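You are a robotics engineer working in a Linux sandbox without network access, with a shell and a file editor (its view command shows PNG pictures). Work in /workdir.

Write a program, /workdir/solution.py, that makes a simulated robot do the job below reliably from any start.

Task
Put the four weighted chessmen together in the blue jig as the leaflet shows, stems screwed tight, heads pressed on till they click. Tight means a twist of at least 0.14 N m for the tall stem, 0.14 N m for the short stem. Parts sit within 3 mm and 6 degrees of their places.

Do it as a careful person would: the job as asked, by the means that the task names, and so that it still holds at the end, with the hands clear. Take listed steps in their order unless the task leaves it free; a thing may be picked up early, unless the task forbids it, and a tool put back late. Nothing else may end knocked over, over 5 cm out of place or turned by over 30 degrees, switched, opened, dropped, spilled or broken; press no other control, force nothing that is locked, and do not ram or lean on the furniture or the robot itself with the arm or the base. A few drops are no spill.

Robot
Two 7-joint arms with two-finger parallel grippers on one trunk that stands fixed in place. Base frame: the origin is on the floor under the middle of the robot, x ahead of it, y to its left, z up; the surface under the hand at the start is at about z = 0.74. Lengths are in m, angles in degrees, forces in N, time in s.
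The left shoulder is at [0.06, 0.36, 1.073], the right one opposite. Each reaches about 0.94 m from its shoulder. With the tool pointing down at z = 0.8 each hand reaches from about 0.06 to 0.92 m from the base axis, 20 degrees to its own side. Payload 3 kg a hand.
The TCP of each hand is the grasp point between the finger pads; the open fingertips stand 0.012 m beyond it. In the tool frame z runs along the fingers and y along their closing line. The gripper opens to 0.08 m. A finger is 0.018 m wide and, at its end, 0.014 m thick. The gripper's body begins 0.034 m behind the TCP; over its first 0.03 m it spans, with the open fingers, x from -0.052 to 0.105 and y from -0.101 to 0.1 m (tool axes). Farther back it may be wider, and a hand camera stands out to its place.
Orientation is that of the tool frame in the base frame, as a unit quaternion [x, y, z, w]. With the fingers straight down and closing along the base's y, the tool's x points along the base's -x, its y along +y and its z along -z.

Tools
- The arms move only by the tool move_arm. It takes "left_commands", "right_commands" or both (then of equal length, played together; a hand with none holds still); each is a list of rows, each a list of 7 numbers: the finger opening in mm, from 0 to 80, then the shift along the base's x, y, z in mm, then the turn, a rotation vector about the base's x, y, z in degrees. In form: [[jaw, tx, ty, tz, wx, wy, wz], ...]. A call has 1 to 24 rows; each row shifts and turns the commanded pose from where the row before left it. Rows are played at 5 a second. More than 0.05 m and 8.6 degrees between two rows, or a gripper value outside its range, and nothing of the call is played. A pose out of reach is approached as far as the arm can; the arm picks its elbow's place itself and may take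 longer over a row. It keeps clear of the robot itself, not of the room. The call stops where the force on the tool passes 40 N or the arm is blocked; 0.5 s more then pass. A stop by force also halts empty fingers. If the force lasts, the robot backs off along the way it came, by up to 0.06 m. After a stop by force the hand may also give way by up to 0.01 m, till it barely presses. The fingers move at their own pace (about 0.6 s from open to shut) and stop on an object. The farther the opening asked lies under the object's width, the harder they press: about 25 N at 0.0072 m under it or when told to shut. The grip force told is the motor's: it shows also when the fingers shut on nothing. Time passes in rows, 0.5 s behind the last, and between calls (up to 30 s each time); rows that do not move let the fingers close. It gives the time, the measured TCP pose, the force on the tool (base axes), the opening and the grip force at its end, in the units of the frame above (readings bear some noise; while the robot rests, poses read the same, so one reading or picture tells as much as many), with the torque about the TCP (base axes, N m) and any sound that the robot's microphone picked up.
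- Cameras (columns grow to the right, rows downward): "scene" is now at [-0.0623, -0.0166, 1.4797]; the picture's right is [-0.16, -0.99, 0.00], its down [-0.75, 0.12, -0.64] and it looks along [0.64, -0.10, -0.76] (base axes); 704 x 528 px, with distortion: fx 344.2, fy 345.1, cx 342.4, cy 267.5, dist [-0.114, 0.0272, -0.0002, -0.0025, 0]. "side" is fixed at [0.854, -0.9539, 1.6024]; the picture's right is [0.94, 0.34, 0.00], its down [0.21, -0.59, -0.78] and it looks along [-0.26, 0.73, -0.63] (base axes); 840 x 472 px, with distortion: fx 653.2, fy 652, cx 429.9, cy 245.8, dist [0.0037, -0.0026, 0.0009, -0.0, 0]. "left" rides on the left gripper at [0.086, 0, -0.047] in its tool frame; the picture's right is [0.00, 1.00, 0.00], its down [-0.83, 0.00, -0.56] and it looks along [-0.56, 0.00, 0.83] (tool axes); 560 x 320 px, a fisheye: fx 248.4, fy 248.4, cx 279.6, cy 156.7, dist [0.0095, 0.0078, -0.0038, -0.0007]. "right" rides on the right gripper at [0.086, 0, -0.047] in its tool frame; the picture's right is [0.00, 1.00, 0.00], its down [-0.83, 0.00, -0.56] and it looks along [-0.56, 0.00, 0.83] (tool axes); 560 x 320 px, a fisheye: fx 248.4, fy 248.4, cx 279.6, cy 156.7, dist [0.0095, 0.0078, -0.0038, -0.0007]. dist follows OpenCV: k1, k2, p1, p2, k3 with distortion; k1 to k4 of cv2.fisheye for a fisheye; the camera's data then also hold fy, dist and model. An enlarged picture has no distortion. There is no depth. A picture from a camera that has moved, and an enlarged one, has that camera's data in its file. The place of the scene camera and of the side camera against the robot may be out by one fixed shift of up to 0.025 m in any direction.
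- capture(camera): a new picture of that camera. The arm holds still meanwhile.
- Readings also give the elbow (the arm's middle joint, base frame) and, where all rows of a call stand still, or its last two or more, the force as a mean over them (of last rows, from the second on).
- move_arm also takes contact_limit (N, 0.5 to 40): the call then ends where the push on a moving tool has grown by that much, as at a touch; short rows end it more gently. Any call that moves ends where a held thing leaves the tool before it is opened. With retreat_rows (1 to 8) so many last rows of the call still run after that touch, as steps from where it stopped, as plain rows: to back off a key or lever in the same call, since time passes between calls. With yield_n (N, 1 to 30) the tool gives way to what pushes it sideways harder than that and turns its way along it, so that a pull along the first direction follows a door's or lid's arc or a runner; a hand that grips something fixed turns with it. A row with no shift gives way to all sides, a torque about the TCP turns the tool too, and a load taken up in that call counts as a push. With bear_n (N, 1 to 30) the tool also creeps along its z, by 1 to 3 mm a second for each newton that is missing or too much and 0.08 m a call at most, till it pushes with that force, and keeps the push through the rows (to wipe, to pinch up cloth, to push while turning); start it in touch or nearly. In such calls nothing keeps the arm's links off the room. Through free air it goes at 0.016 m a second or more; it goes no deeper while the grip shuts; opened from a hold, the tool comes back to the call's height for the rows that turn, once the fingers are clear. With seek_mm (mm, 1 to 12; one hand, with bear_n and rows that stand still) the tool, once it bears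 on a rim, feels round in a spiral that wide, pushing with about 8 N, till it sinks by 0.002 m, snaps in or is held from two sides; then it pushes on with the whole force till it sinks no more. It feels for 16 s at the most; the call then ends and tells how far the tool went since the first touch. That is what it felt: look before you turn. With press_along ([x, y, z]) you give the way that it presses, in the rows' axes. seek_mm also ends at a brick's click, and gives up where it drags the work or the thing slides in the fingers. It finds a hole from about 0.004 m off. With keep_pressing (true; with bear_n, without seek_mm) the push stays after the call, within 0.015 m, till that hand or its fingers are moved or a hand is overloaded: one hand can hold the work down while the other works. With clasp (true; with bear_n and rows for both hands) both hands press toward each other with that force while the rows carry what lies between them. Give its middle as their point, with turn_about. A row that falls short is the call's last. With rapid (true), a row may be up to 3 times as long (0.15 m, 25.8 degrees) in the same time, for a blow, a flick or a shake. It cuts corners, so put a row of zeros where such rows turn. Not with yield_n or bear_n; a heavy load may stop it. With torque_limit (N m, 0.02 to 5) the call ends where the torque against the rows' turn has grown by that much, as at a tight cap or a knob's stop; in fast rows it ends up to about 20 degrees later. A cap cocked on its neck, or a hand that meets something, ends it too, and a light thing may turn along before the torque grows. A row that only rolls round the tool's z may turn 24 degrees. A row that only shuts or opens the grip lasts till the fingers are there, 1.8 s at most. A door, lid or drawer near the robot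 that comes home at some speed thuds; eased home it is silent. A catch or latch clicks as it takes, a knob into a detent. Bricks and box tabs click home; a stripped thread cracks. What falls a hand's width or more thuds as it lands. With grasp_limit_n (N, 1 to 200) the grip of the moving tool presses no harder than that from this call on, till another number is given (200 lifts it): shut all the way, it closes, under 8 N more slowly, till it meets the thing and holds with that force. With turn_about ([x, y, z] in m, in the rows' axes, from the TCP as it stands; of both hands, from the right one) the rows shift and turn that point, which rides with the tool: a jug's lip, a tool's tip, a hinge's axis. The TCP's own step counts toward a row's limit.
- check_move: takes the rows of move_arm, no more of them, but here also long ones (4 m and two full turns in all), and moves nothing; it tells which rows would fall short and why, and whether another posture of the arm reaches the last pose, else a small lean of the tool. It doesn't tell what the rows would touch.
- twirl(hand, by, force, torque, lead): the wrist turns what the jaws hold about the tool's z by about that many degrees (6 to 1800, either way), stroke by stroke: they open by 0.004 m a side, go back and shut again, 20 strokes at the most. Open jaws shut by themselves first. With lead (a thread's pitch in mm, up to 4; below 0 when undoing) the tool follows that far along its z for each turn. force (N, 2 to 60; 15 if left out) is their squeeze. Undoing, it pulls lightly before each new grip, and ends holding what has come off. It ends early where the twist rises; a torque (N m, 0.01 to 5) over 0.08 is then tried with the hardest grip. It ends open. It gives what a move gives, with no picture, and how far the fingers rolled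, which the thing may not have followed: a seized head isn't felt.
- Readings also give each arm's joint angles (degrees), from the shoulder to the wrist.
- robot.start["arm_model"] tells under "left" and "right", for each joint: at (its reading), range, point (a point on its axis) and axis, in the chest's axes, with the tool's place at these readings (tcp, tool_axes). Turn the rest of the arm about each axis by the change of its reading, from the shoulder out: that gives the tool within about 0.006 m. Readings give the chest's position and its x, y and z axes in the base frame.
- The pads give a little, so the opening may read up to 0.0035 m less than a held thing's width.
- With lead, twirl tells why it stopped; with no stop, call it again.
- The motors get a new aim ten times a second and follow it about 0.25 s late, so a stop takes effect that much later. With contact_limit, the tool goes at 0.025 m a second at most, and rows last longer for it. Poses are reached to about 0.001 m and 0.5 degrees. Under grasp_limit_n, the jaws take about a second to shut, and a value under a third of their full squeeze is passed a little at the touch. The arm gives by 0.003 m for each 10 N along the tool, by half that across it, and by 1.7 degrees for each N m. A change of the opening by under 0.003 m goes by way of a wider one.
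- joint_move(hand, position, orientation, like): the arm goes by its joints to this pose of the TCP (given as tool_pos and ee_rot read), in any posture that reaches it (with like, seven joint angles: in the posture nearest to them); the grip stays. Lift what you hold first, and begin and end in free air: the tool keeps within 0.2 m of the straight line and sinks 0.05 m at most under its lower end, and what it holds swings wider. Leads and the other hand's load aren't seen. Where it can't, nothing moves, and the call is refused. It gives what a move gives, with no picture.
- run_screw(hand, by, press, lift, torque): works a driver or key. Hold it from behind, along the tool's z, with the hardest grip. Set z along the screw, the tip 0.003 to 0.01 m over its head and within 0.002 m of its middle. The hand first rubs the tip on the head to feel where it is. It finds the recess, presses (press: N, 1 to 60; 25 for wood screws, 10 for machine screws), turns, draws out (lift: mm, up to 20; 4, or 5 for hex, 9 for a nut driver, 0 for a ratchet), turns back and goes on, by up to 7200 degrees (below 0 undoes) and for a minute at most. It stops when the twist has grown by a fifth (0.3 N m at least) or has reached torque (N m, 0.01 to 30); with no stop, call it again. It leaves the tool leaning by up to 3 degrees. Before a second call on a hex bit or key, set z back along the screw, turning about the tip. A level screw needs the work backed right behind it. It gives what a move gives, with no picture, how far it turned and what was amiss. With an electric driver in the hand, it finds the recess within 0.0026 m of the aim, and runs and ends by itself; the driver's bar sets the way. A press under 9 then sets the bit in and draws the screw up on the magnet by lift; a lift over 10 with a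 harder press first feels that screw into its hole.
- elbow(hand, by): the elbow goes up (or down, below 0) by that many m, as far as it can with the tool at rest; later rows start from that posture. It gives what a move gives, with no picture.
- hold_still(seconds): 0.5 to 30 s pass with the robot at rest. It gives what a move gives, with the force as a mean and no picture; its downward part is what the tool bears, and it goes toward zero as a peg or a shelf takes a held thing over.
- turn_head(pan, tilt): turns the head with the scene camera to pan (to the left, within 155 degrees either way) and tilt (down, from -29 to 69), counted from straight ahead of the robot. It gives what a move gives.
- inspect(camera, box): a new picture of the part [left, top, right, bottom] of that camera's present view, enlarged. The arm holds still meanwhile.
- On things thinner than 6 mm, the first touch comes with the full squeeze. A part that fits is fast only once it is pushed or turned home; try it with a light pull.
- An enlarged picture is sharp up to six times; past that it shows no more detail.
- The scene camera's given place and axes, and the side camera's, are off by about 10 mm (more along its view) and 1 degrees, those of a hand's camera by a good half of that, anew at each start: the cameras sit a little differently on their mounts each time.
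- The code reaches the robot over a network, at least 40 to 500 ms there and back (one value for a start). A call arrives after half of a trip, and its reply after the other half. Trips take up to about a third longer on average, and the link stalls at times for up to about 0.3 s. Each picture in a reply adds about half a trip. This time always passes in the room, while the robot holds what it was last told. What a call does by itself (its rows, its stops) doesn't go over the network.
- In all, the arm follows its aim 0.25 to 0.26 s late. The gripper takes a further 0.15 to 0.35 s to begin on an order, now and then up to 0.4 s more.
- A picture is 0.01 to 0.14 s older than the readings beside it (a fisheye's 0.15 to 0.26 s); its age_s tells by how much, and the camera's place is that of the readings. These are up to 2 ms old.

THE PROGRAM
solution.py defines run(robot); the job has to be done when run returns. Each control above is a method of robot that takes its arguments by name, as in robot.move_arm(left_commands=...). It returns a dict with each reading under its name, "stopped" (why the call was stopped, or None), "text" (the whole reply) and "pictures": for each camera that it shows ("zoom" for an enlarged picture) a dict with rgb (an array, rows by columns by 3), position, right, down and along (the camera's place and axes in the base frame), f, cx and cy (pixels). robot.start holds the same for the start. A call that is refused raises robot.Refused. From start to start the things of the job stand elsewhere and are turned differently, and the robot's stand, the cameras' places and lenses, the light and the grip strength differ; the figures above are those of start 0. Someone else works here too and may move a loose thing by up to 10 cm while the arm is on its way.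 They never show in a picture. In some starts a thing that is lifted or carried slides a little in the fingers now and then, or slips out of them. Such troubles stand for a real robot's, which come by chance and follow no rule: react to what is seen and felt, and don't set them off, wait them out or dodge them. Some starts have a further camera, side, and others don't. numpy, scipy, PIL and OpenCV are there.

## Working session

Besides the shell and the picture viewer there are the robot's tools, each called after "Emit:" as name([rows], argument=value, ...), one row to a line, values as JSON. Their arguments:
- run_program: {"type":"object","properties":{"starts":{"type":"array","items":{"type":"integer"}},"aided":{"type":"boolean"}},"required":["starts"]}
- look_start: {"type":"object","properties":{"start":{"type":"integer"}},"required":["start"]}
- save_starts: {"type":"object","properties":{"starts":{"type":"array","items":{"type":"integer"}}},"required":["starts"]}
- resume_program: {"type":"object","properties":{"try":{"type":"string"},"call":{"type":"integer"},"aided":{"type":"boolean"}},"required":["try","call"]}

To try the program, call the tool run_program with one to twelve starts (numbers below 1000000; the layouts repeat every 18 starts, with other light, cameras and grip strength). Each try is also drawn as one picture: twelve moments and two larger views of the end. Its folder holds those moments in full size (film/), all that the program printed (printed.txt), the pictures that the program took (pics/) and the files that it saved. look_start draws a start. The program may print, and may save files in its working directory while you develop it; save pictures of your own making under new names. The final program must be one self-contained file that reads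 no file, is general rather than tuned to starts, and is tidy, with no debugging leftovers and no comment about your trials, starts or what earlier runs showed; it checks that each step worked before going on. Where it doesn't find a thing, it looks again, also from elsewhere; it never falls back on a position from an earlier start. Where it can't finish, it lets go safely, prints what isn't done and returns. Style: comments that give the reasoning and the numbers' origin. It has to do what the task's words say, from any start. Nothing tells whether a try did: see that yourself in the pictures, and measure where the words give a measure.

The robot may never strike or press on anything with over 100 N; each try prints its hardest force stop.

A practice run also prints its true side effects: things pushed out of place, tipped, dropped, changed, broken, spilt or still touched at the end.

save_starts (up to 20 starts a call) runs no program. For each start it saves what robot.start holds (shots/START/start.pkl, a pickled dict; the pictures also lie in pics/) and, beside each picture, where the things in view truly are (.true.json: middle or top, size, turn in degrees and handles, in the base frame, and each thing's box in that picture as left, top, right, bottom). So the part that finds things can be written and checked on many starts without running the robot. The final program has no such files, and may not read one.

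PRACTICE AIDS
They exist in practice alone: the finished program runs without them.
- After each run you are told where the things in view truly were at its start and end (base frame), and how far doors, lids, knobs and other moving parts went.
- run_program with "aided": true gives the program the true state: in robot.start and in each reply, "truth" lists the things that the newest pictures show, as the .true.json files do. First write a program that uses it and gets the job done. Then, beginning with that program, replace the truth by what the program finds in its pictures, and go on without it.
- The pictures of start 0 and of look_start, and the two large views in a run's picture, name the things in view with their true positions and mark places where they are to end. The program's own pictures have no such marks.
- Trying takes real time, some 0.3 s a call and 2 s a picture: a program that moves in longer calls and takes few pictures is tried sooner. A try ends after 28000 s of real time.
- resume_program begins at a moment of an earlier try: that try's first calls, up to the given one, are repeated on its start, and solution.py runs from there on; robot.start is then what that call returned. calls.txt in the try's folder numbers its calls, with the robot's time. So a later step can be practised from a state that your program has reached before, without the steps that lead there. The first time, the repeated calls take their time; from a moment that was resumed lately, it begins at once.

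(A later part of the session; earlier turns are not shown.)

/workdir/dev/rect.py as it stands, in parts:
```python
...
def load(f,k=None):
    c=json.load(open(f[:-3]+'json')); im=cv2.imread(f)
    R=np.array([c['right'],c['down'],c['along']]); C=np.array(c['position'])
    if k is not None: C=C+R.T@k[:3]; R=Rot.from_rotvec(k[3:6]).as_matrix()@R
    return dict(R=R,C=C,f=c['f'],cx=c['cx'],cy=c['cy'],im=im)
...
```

View /workdir/pics/layouts.png

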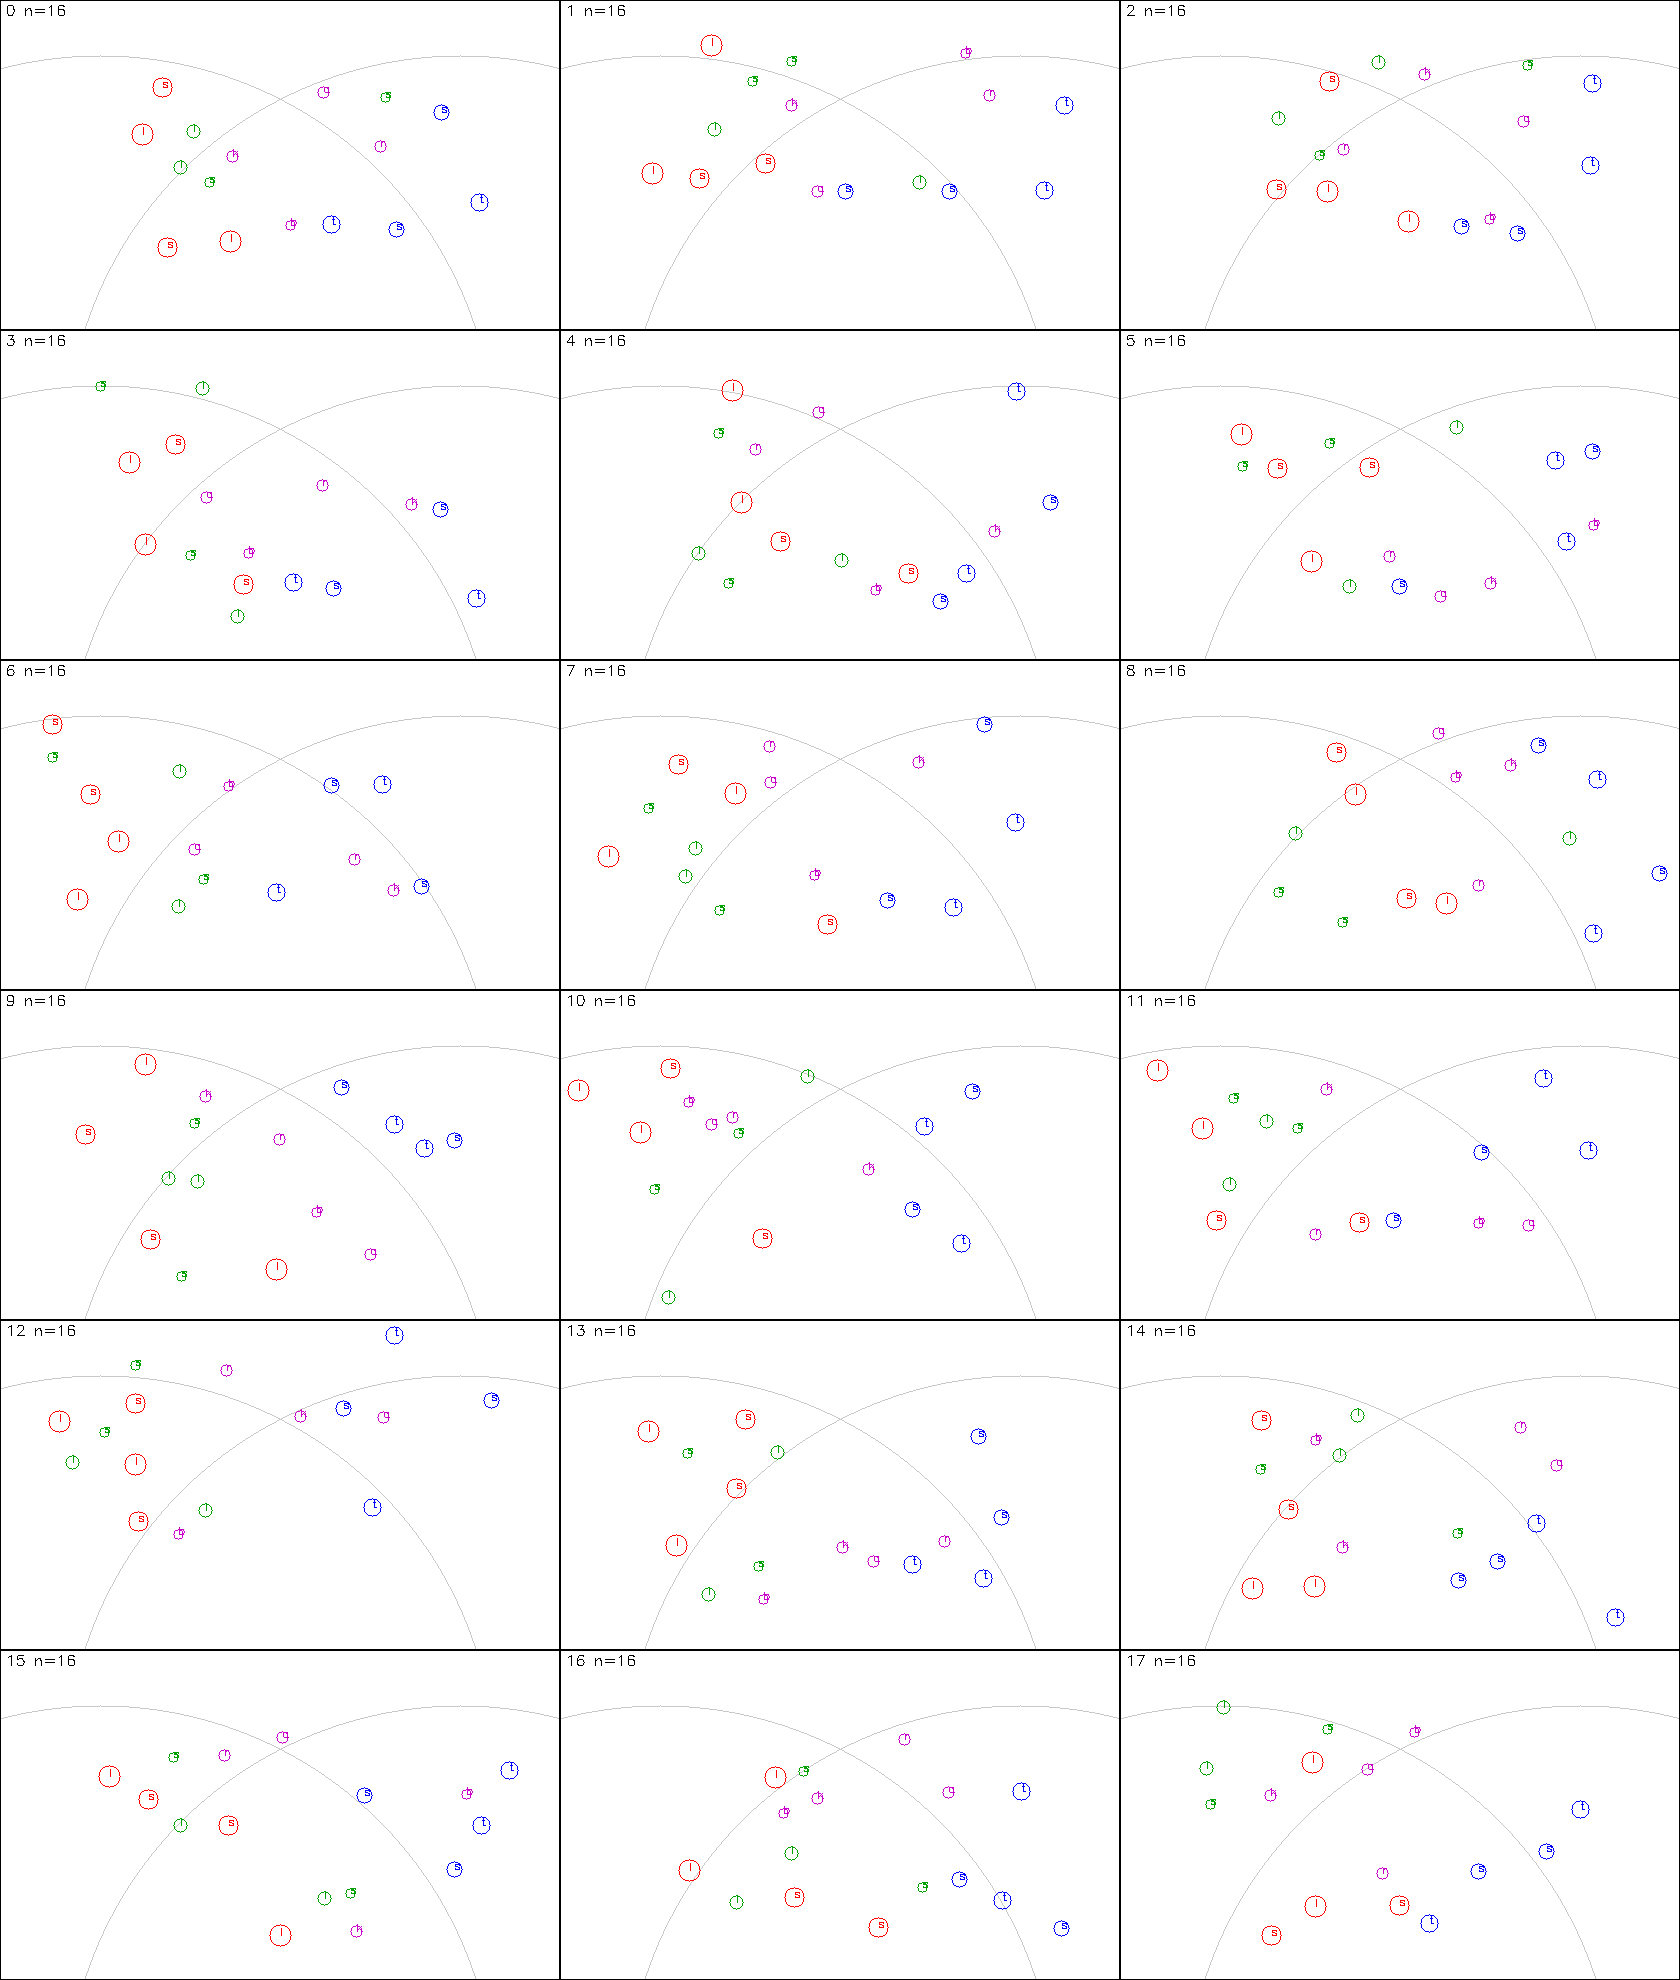

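```bash
cd /workdir && df -h . | tail -1 && mkdir -p dev/src && cat > dev/src/10_base.py <<'E'
import itertools
import math

import cv2
import numpy as np
from scipy.optimize import least_squares, linear_sum_assignment
from scipy.spatial.transform import Rotation

# Lengths are in mm and angles in degrees throughout; only the robot's own calls use metres.
UP = np.array([0.0, 0.0, 1.0])


def turn(vector):
    """The matrix of a rotation vector."""
    return cv2.Rodrigues(np.radians(np.asarray(vector, float)))[0]


def turn_between(a, b):
    """The rotation vector, in base axes, that takes orientation a to b."""
    return Rotation.from_matrix(b @ a.T).as_rotvec(degrees=True)


def about_z(angle):
    return turn([0, 0, angle])


def tool_axes(yaw, lean=0.0):
    """Fingers down, closing line level. A positive lean lowers the camera's side of the hand."""
    return about_z(yaw) @ turn([0, -lean, 0]) @ np.diag([-1.0, 1.0, -1.0])


def yaw_of(tool):
    return math.degrees(math.atan2(-tool[0, 1], tool[1, 1]))


def bearing(vector):
    return math.degrees(math.atan2(vector[1], vector[0]))


def wrap(angle, period=360.0):
    return (angle + period / 2) % period - period / 2


def length(vector):
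    return float(np.linalg.norm(vector))
E
cat > dev/src/30_arm.py <<'E'


class Trouble(Exception):
    """A step did not go as planned; the caller looks again and tries anew."""


class Arm:
    """One arm: its kinematics, its commanded pose (rows count from that) and its basic moves."""

    def __init__(self, robot, side):
        self.robot, self.side = robot, side
        self.sign = 1 if side == 'left' else -1
        start = robot.start
        model = start['arm_model'][side]
        chest, origin = np.array(start['chest axes']).T, np.array(start['chest position']) * 1000
        self.zero, self.limits = np.array(model['at']), np.array(model['range'])
        self.pivots = np.array(model['point']) * 1000 @ chest.T + origin
        self.axes = np.array(model['axis']) @ chest.T
        self.tip = chest @ model['tcp'] * 1000 + origin, chest @ np.array(model['tool_axes']).T
        self.read(start)
        self.goal, self.goal_axes, self.jaw = self.at, self.axes_now, 80.0
        self.mount = np.zeros(6)

    def forward(self, joints):
        """TCP, tool axes and the Jacobian (per radian) at these joint angles."""
        spin, shift, axes, pivots = np.eye(3), np.zeros(3), [], []
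        for axis, pivot, angle in zip(self.axes, self.pivots, joints - self.zero):
            axes.append(spin @ axis)
            pivots.append(spin @ pivot + shift)
            spin = spin @ turn(axis * angle)
            shift = pivots[-1] - spin @ pivot
        tcp = spin @ self.tip[0] + shift
        return tcp, spin @ self.tip[1], np.hstack([np.cross(axes, tcp - np.array(pivots)), axes]).T

    def posture(self, tcp, axes, bend=48.0):
        """Joint angles for a pose with the elbow straight up (third joint at zero), or None.

        The arm is at full stretch with the elbow at 27 degrees; `bend` keeps it short of that. The last
        joint keeps 25 degrees in hand, since rows let the arm drift out of this posture."""
        out = tcp - self.pivots[0]
        if length(out) > 945:
            return None
        heading = bearing(out)
        roll = wrap(yaw_of(axes) - heading) * -np.sign(self.axes[6] @ self.tip[1][:, 2])
        joints = np.array([heading * np.sign(self.axes[0, 2]), 25, 0, 100, 0, 70, roll])
        free = [0, 1, 3, 4, 5, 6]
        for _ in range(25):
            at, axes_at, jacobian = self.forward(joints)
            error = np.r_[(tcp - at) / 300, np.radians(turn_between(axes_at, axes))]
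            if length(error) < 1e-3:
                break
            j = jacobian[:, free] / np.array([300, 300, 300, 1, 1, 1])[:, None]
            step = np.degrees(np.linalg.solve(j.T @ j + 1e-4 * np.eye(6), j.T @ error))
            joints[free] += step * min(1.0, 25 / abs(step).max())
        else:
            return None
        middle = self.limits[6].mean()
        joints[6] = middle + wrap(joints[6] - middle)
        spare = np.minimum(joints - self.limits[:, 0], self.limits[:, 1] - joints)
        return joints if spare.min() > 8 and spare[6] > 25 and joints[3] > bend else None

    def read(self, reply):
        def reading(name):
            return np.array(reply[f'{self.side}_{name}'])
        self.reply = reply
        self.at = reading('tool_pos') * 1000
        self.axes_now = Rotation.from_quat(reading('ee_rot')).as_matrix()
        self.joints, self.opening = reading('joint angles'), float(reading('opening')) * 1000
        self.force, self.torque = reading('wrist_force'), reading('wrist_torque')
        return reply

    def adopt_pose(self):
        self.goal, self.goal_axes = self.at, self.axes_now

    def play(self, rows, **options):
        """Plays rows of (shift, turn); returns why they were stopped, or None."""
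        for i in range(0, len(rows), 24):
            batch = [[float(v) for v in (self.jaw, *row)] for row in rows[i:i + 24]]
            self.read(self.robot.move_arm(**{f'{self.side}_commands': batch}, **options))
            if self.reply['stopped']:
                return self.reply['stopped']
        return None

    def rows_to(self, poses, step):
        rows, at, axes = [], self.goal, self.goal_axes
        for to, to_axes in poses:
            shift, spin = to - at, turn_between(axes, to_axes)
            count = max(1, math.ceil(length(shift) / step), math.ceil(length(spin) / 8.4))
            rows += [np.r_[shift, spin] / count] * count
            at, axes = to, to_axes
        return rows

    def follow(self, poses, step=35.0):
        """Moves through free air by straight legs; any stop there is trouble."""
        stopped = self.play(self.rows_to(poses, step))
        if stopped:
            self.adopt_pose()
            raise Trouble(f'{self.side} hand stopped: {stopped}')
        self.goal, self.goal_axes = poses[-1]

    def swing(self, tcp, axes, joints):
        self.read(self.robot.joint_move(hand=self.side, position=(tcp / 1000).tolist(), like=joints.tolist(),
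                                        orientation=Rotation.from_matrix(axes).as_quat().tolist()))
        self.goal, self.goal_axes = tcp, axes

    def rest(self, seconds=0.5):
        self.read(self.robot.hold_still(seconds=seconds))
E
cat > dev/c1.py <<'E'

import pickle
def run(robot):
    log=open('log.txt','w'); out={}
    def P(*a): print(*a,file=log,flush=True)
    A={s:Arm(robot,s) for s in ('left','right')}
    truth={}
    def keep(tag,r,arm=None):
        pic=list(r['pictures'].values())[0]
        d={k:v for k,v in pic.items() if k!='rgb'}; d['n']=len(out)
        if arm: d['tcp']=arm.at; d['tool']=arm.axes_now; d['joints']=arm.joints
        d['jpg']=cv2.imencode('.png',pic['rgb'])[1] if False else None
        out[tag]=d
        for t in r.get('truth',[]): truth[(t['name'],tuple(t['centre']))]=t
        return pic
    def park(a):
        p=np.array([380,a.sign*480,1130.]); R=tool_axes(0); 
        a.follow([(np.r_[a.goal[:2],max(a.goal[2],1050)],a.goal_axes)])
        a.swing(p,R,a.posture(p,R)); P(a.reply['time_s'],'park',a.joints,a.at,a.reply['stopped'])
    for a in A.values(): park(a)
    robot.turn_head(pan=0,tilt=42); robot.hold_still(seconds=0.5)
    s=keep('scene',robot.capture(camera='scene'))
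    def proj(c,Pw):
        X=(np.atleast_2d(Pw)/1000-c['position'])@np.array([c['right'],c['down'],c['along']]).T
        x=X[:,:2]/X[:,2:]; r=np.linalg.norm(x,axis=1,keepdims=True)+1e-9
        if c.get('model')=='fisheye': x=x*np.arctan(r)/r
        elif c.get('model')=='radial': x=x*(1+c['dist'][0]*r**2+c['dist'][1]*r**4)
        return x*c['f']+[c['cx'],c['cy']]
    g=np.stack(np.meshgrid(np.arange(300,1000,2.),np.arange(-500,500,2.),[753.],indexing='ij'),-1).reshape(-1,3)
    uv=proj(s,g).round().astype(int); c=s['rgb'][uv[:,1],uv[:,0]].astype(float)
    m=((c[:,2]-c[:,0])/(c[:,2]+c[:,0]+20)>0.25).reshape(350,500).astype(np.uint8)
    m=cv2.morphologyEx(m,cv2.MORPH_CLOSE,np.ones((7,7)))
    n,lab,st,cen=cv2.connectedComponentsWithStats(m); k=1+st[1:,4].argmax()
    J=np.array([300+2*cen[k,1],-500+2*cen[k,0],753]); P('jig',J,st[k]); out_j=J
    def zoom(tag,cam,native,pts,arm=None):
        uv=proj(native,pts); H,W=native['rgb'].shape[:2]
        lo=np.clip(uv.min(0),0,[W,H]); hi=np.clip(uv.max(0),0,[W,H])
        keep(tag,robot.inspect(camera=cam,box=[float(v) for v in (*lo,*hi)]),arm)
    for i,x in enumerate((300,620)):
        for j,y in enumerate((-600,-300,0,300)):
            zoom(f'tile{i}{j}','scene',s,[[x+a,y+b,z] for a in (0,340) for b in (0,300) for z in (740,780)])
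    CAM=np.array([85.4,0,-48]); AL=np.array([-.5616,0,.8274])
    for side,a in A.items():
        cal=[(0,0,330,0),(60,0,280,0),(-60,0,280,0),(-a.sign*20,-22,270,0),(-a.sign*20,15,300,0),(-a.sign*30,0,215,a.sign*76)]
        for i,(yaw,lean,d,dy) in enumerate(cal):
            R=tool_axes(yaw,lean); T=J+[0,dy,0]; p=T-R@(CAM+d*AL); q=a.posture(p,R)
            P(side,'cal',i,p.round(),None if q is None else q.round())
            if q is None: continue
            a.follow([(p,R)]); a.rest(); P(a.reply['time_s'],a.joints,(a.at-p).round(1))
            if i==0: nat=keep(f'{side}_native',robot.capture(camera=side),a)
            nat=dict(nat,position=(a.at+a.axes_now@CAM)/1000,right=a.axes_now[:,1],along=a.axes_now@AL,down=np.cross(a.axes_now@AL,a.axes_now[:,1]))
            w=170 if dy==0 else 90
            zoom(f'{side}_cal{i}',side,nat,[T+[u,v,0] for u in (-70,70) for v in (-w,w)],a)
        for i,(x,y,z,yaw,lean) in enumerate([(420,130,1040,0,-10),(640,130,1060,0,-20),(660,380,1060,0,-20),(420,400,1040,0,-10)]):
            R=tool_axes(yaw,lean); p=np.array([x,a.sign*y,z],float); q=a.posture(p,R)
            P(side,'sur',i,p,None if q is None else q.round())
            a.follow([(p,R)]); a.rest(); P(a.reply['time_s'],a.joints,(a.at-p).round(1))
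            keep(f'{side}_sur{i}',robot.capture(camera=side),a)
            for j,b in enumerate(([60,70,310,320],[250,70,500,320])): keep(f'{side}_sur{i}_{j}',robot.inspect(camera=side,box=b),a)
        park(a)
    pickle.dump(dict(views=out,truth=list(truth.values()),jig=out_j),open('data.pkl','wb'))
E
cat dev/src/10_base.py dev/src/30_arm.py dev/c1.py > solution.py
python3 - <<'E'
import pickle,time,sys
sys.path.insert(0,'/workdir')
from solution import *
class R: start=pickle.load(open('/workdir/shots/0/start.pkl','rb'))
for s in ('left','right'):
    a=Arm(R,s); print(a.forward(a.joints)[:2],a.at)
    t=time.time()
    for p,y,l in (([600,0,760],0,0),([600,0,760],90,0),([600,0,760],-90,0),([600,0,760],170,20),([380,480*a.sign,1130],0,0),([930,230*a.sign,796],-a.sign*8,45),([930,230*a.sign,796],180-a.sign*8,-45),([340,200*a.sign,760],0,0),([840,360*a.sign,760],0,0)):
        q=a.posture(np.array(p,float),tool_axes(y,l),35); print(s,p,y,l,None if q is None else q.round())
    print(time.time()-t)
E
```

```text
/dev/vda        252G  1.6G   80G   2% /
(array([550.11174418, 225.2973022 , 986.22587663]), array([[-9.99999319e-01,  1.29609207e-03, -5.54154546e-05],
       [ 1.29606060e-03,  9.99999166e-01,  5.63803799e-04],
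       [ 5.61861495e-05,  5.63731577e-04, -9.99999845e-01]])) [550.3 225.7 986.3]
left [600, 0, 760] 0 0 [ 34.  44.   0. 102.  -0.  34.  34.]
left [600, 0, 760] 90 0 None
left [600, 0, 760] -90 0 [ 34.  44.   0. 102.  -0.  34. -56.]
left [600, 0, 760] 170 20 [  32.   53.    0.   82.    8.   64. -163.]
left [380, 480, 1130] 0 0 [-21. -40.   0. 146.  -0.  73. -21.]
left [930, 230, 796] -8 45 [ 8. 76.  0. 55. -3.  4.  3.]
left [930, 230, 796] 172 -45 [   8.   76.    0.   55.   -3.    4. -177.]
left [340, 200, 760] 0 0 None
left [840, 360, 760] 0 0 [ 0. 70.  0. 53. -0. 57.  0.]
0.03481483459472656
(array([ 487.34470871, -173.59693516, 1031.210662  ]), array([[-9.99997709e-01, -1.99619685e-03, -8.98589574e-04],
       [-1.99567086e-03,  9.99997944e-01, -6.08051697e-04],
       [ 8.99841509e-04, -6.06237059e-04, -9.99999436e-01]])) [ 488.  -174.1 1031.7]
right [600, 0, 760] 0 0 [ 34.  44.   0. 102.   0.  34.  34.]
right [600, 0, 760] 90 0 [ 34.  44.   0. 102.   0.  34. -56.]
right [600, 0, 760] -90 0 None
right [600, 0, 760] 170 20 [  31.   51.    0.   86.   15.   59. -149.]
right [380, -480, 1130] 0 0 [-21. -40.   0. 146.  -0.  73. -21.]
right [930, -230, 796] 8 45 [ 8. 76.  0. 55. -3.  4.  3.]
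right [930, -230, 796] 188 -45 [   8.   76.    0.   55.   -3.    4. -177.]
right [340, -200, 760] 0 0 None
right [840, -360, 760] 0 0 [-0. 69.  0. 54. -0. 57. -0.]
0.029417991638183594
```

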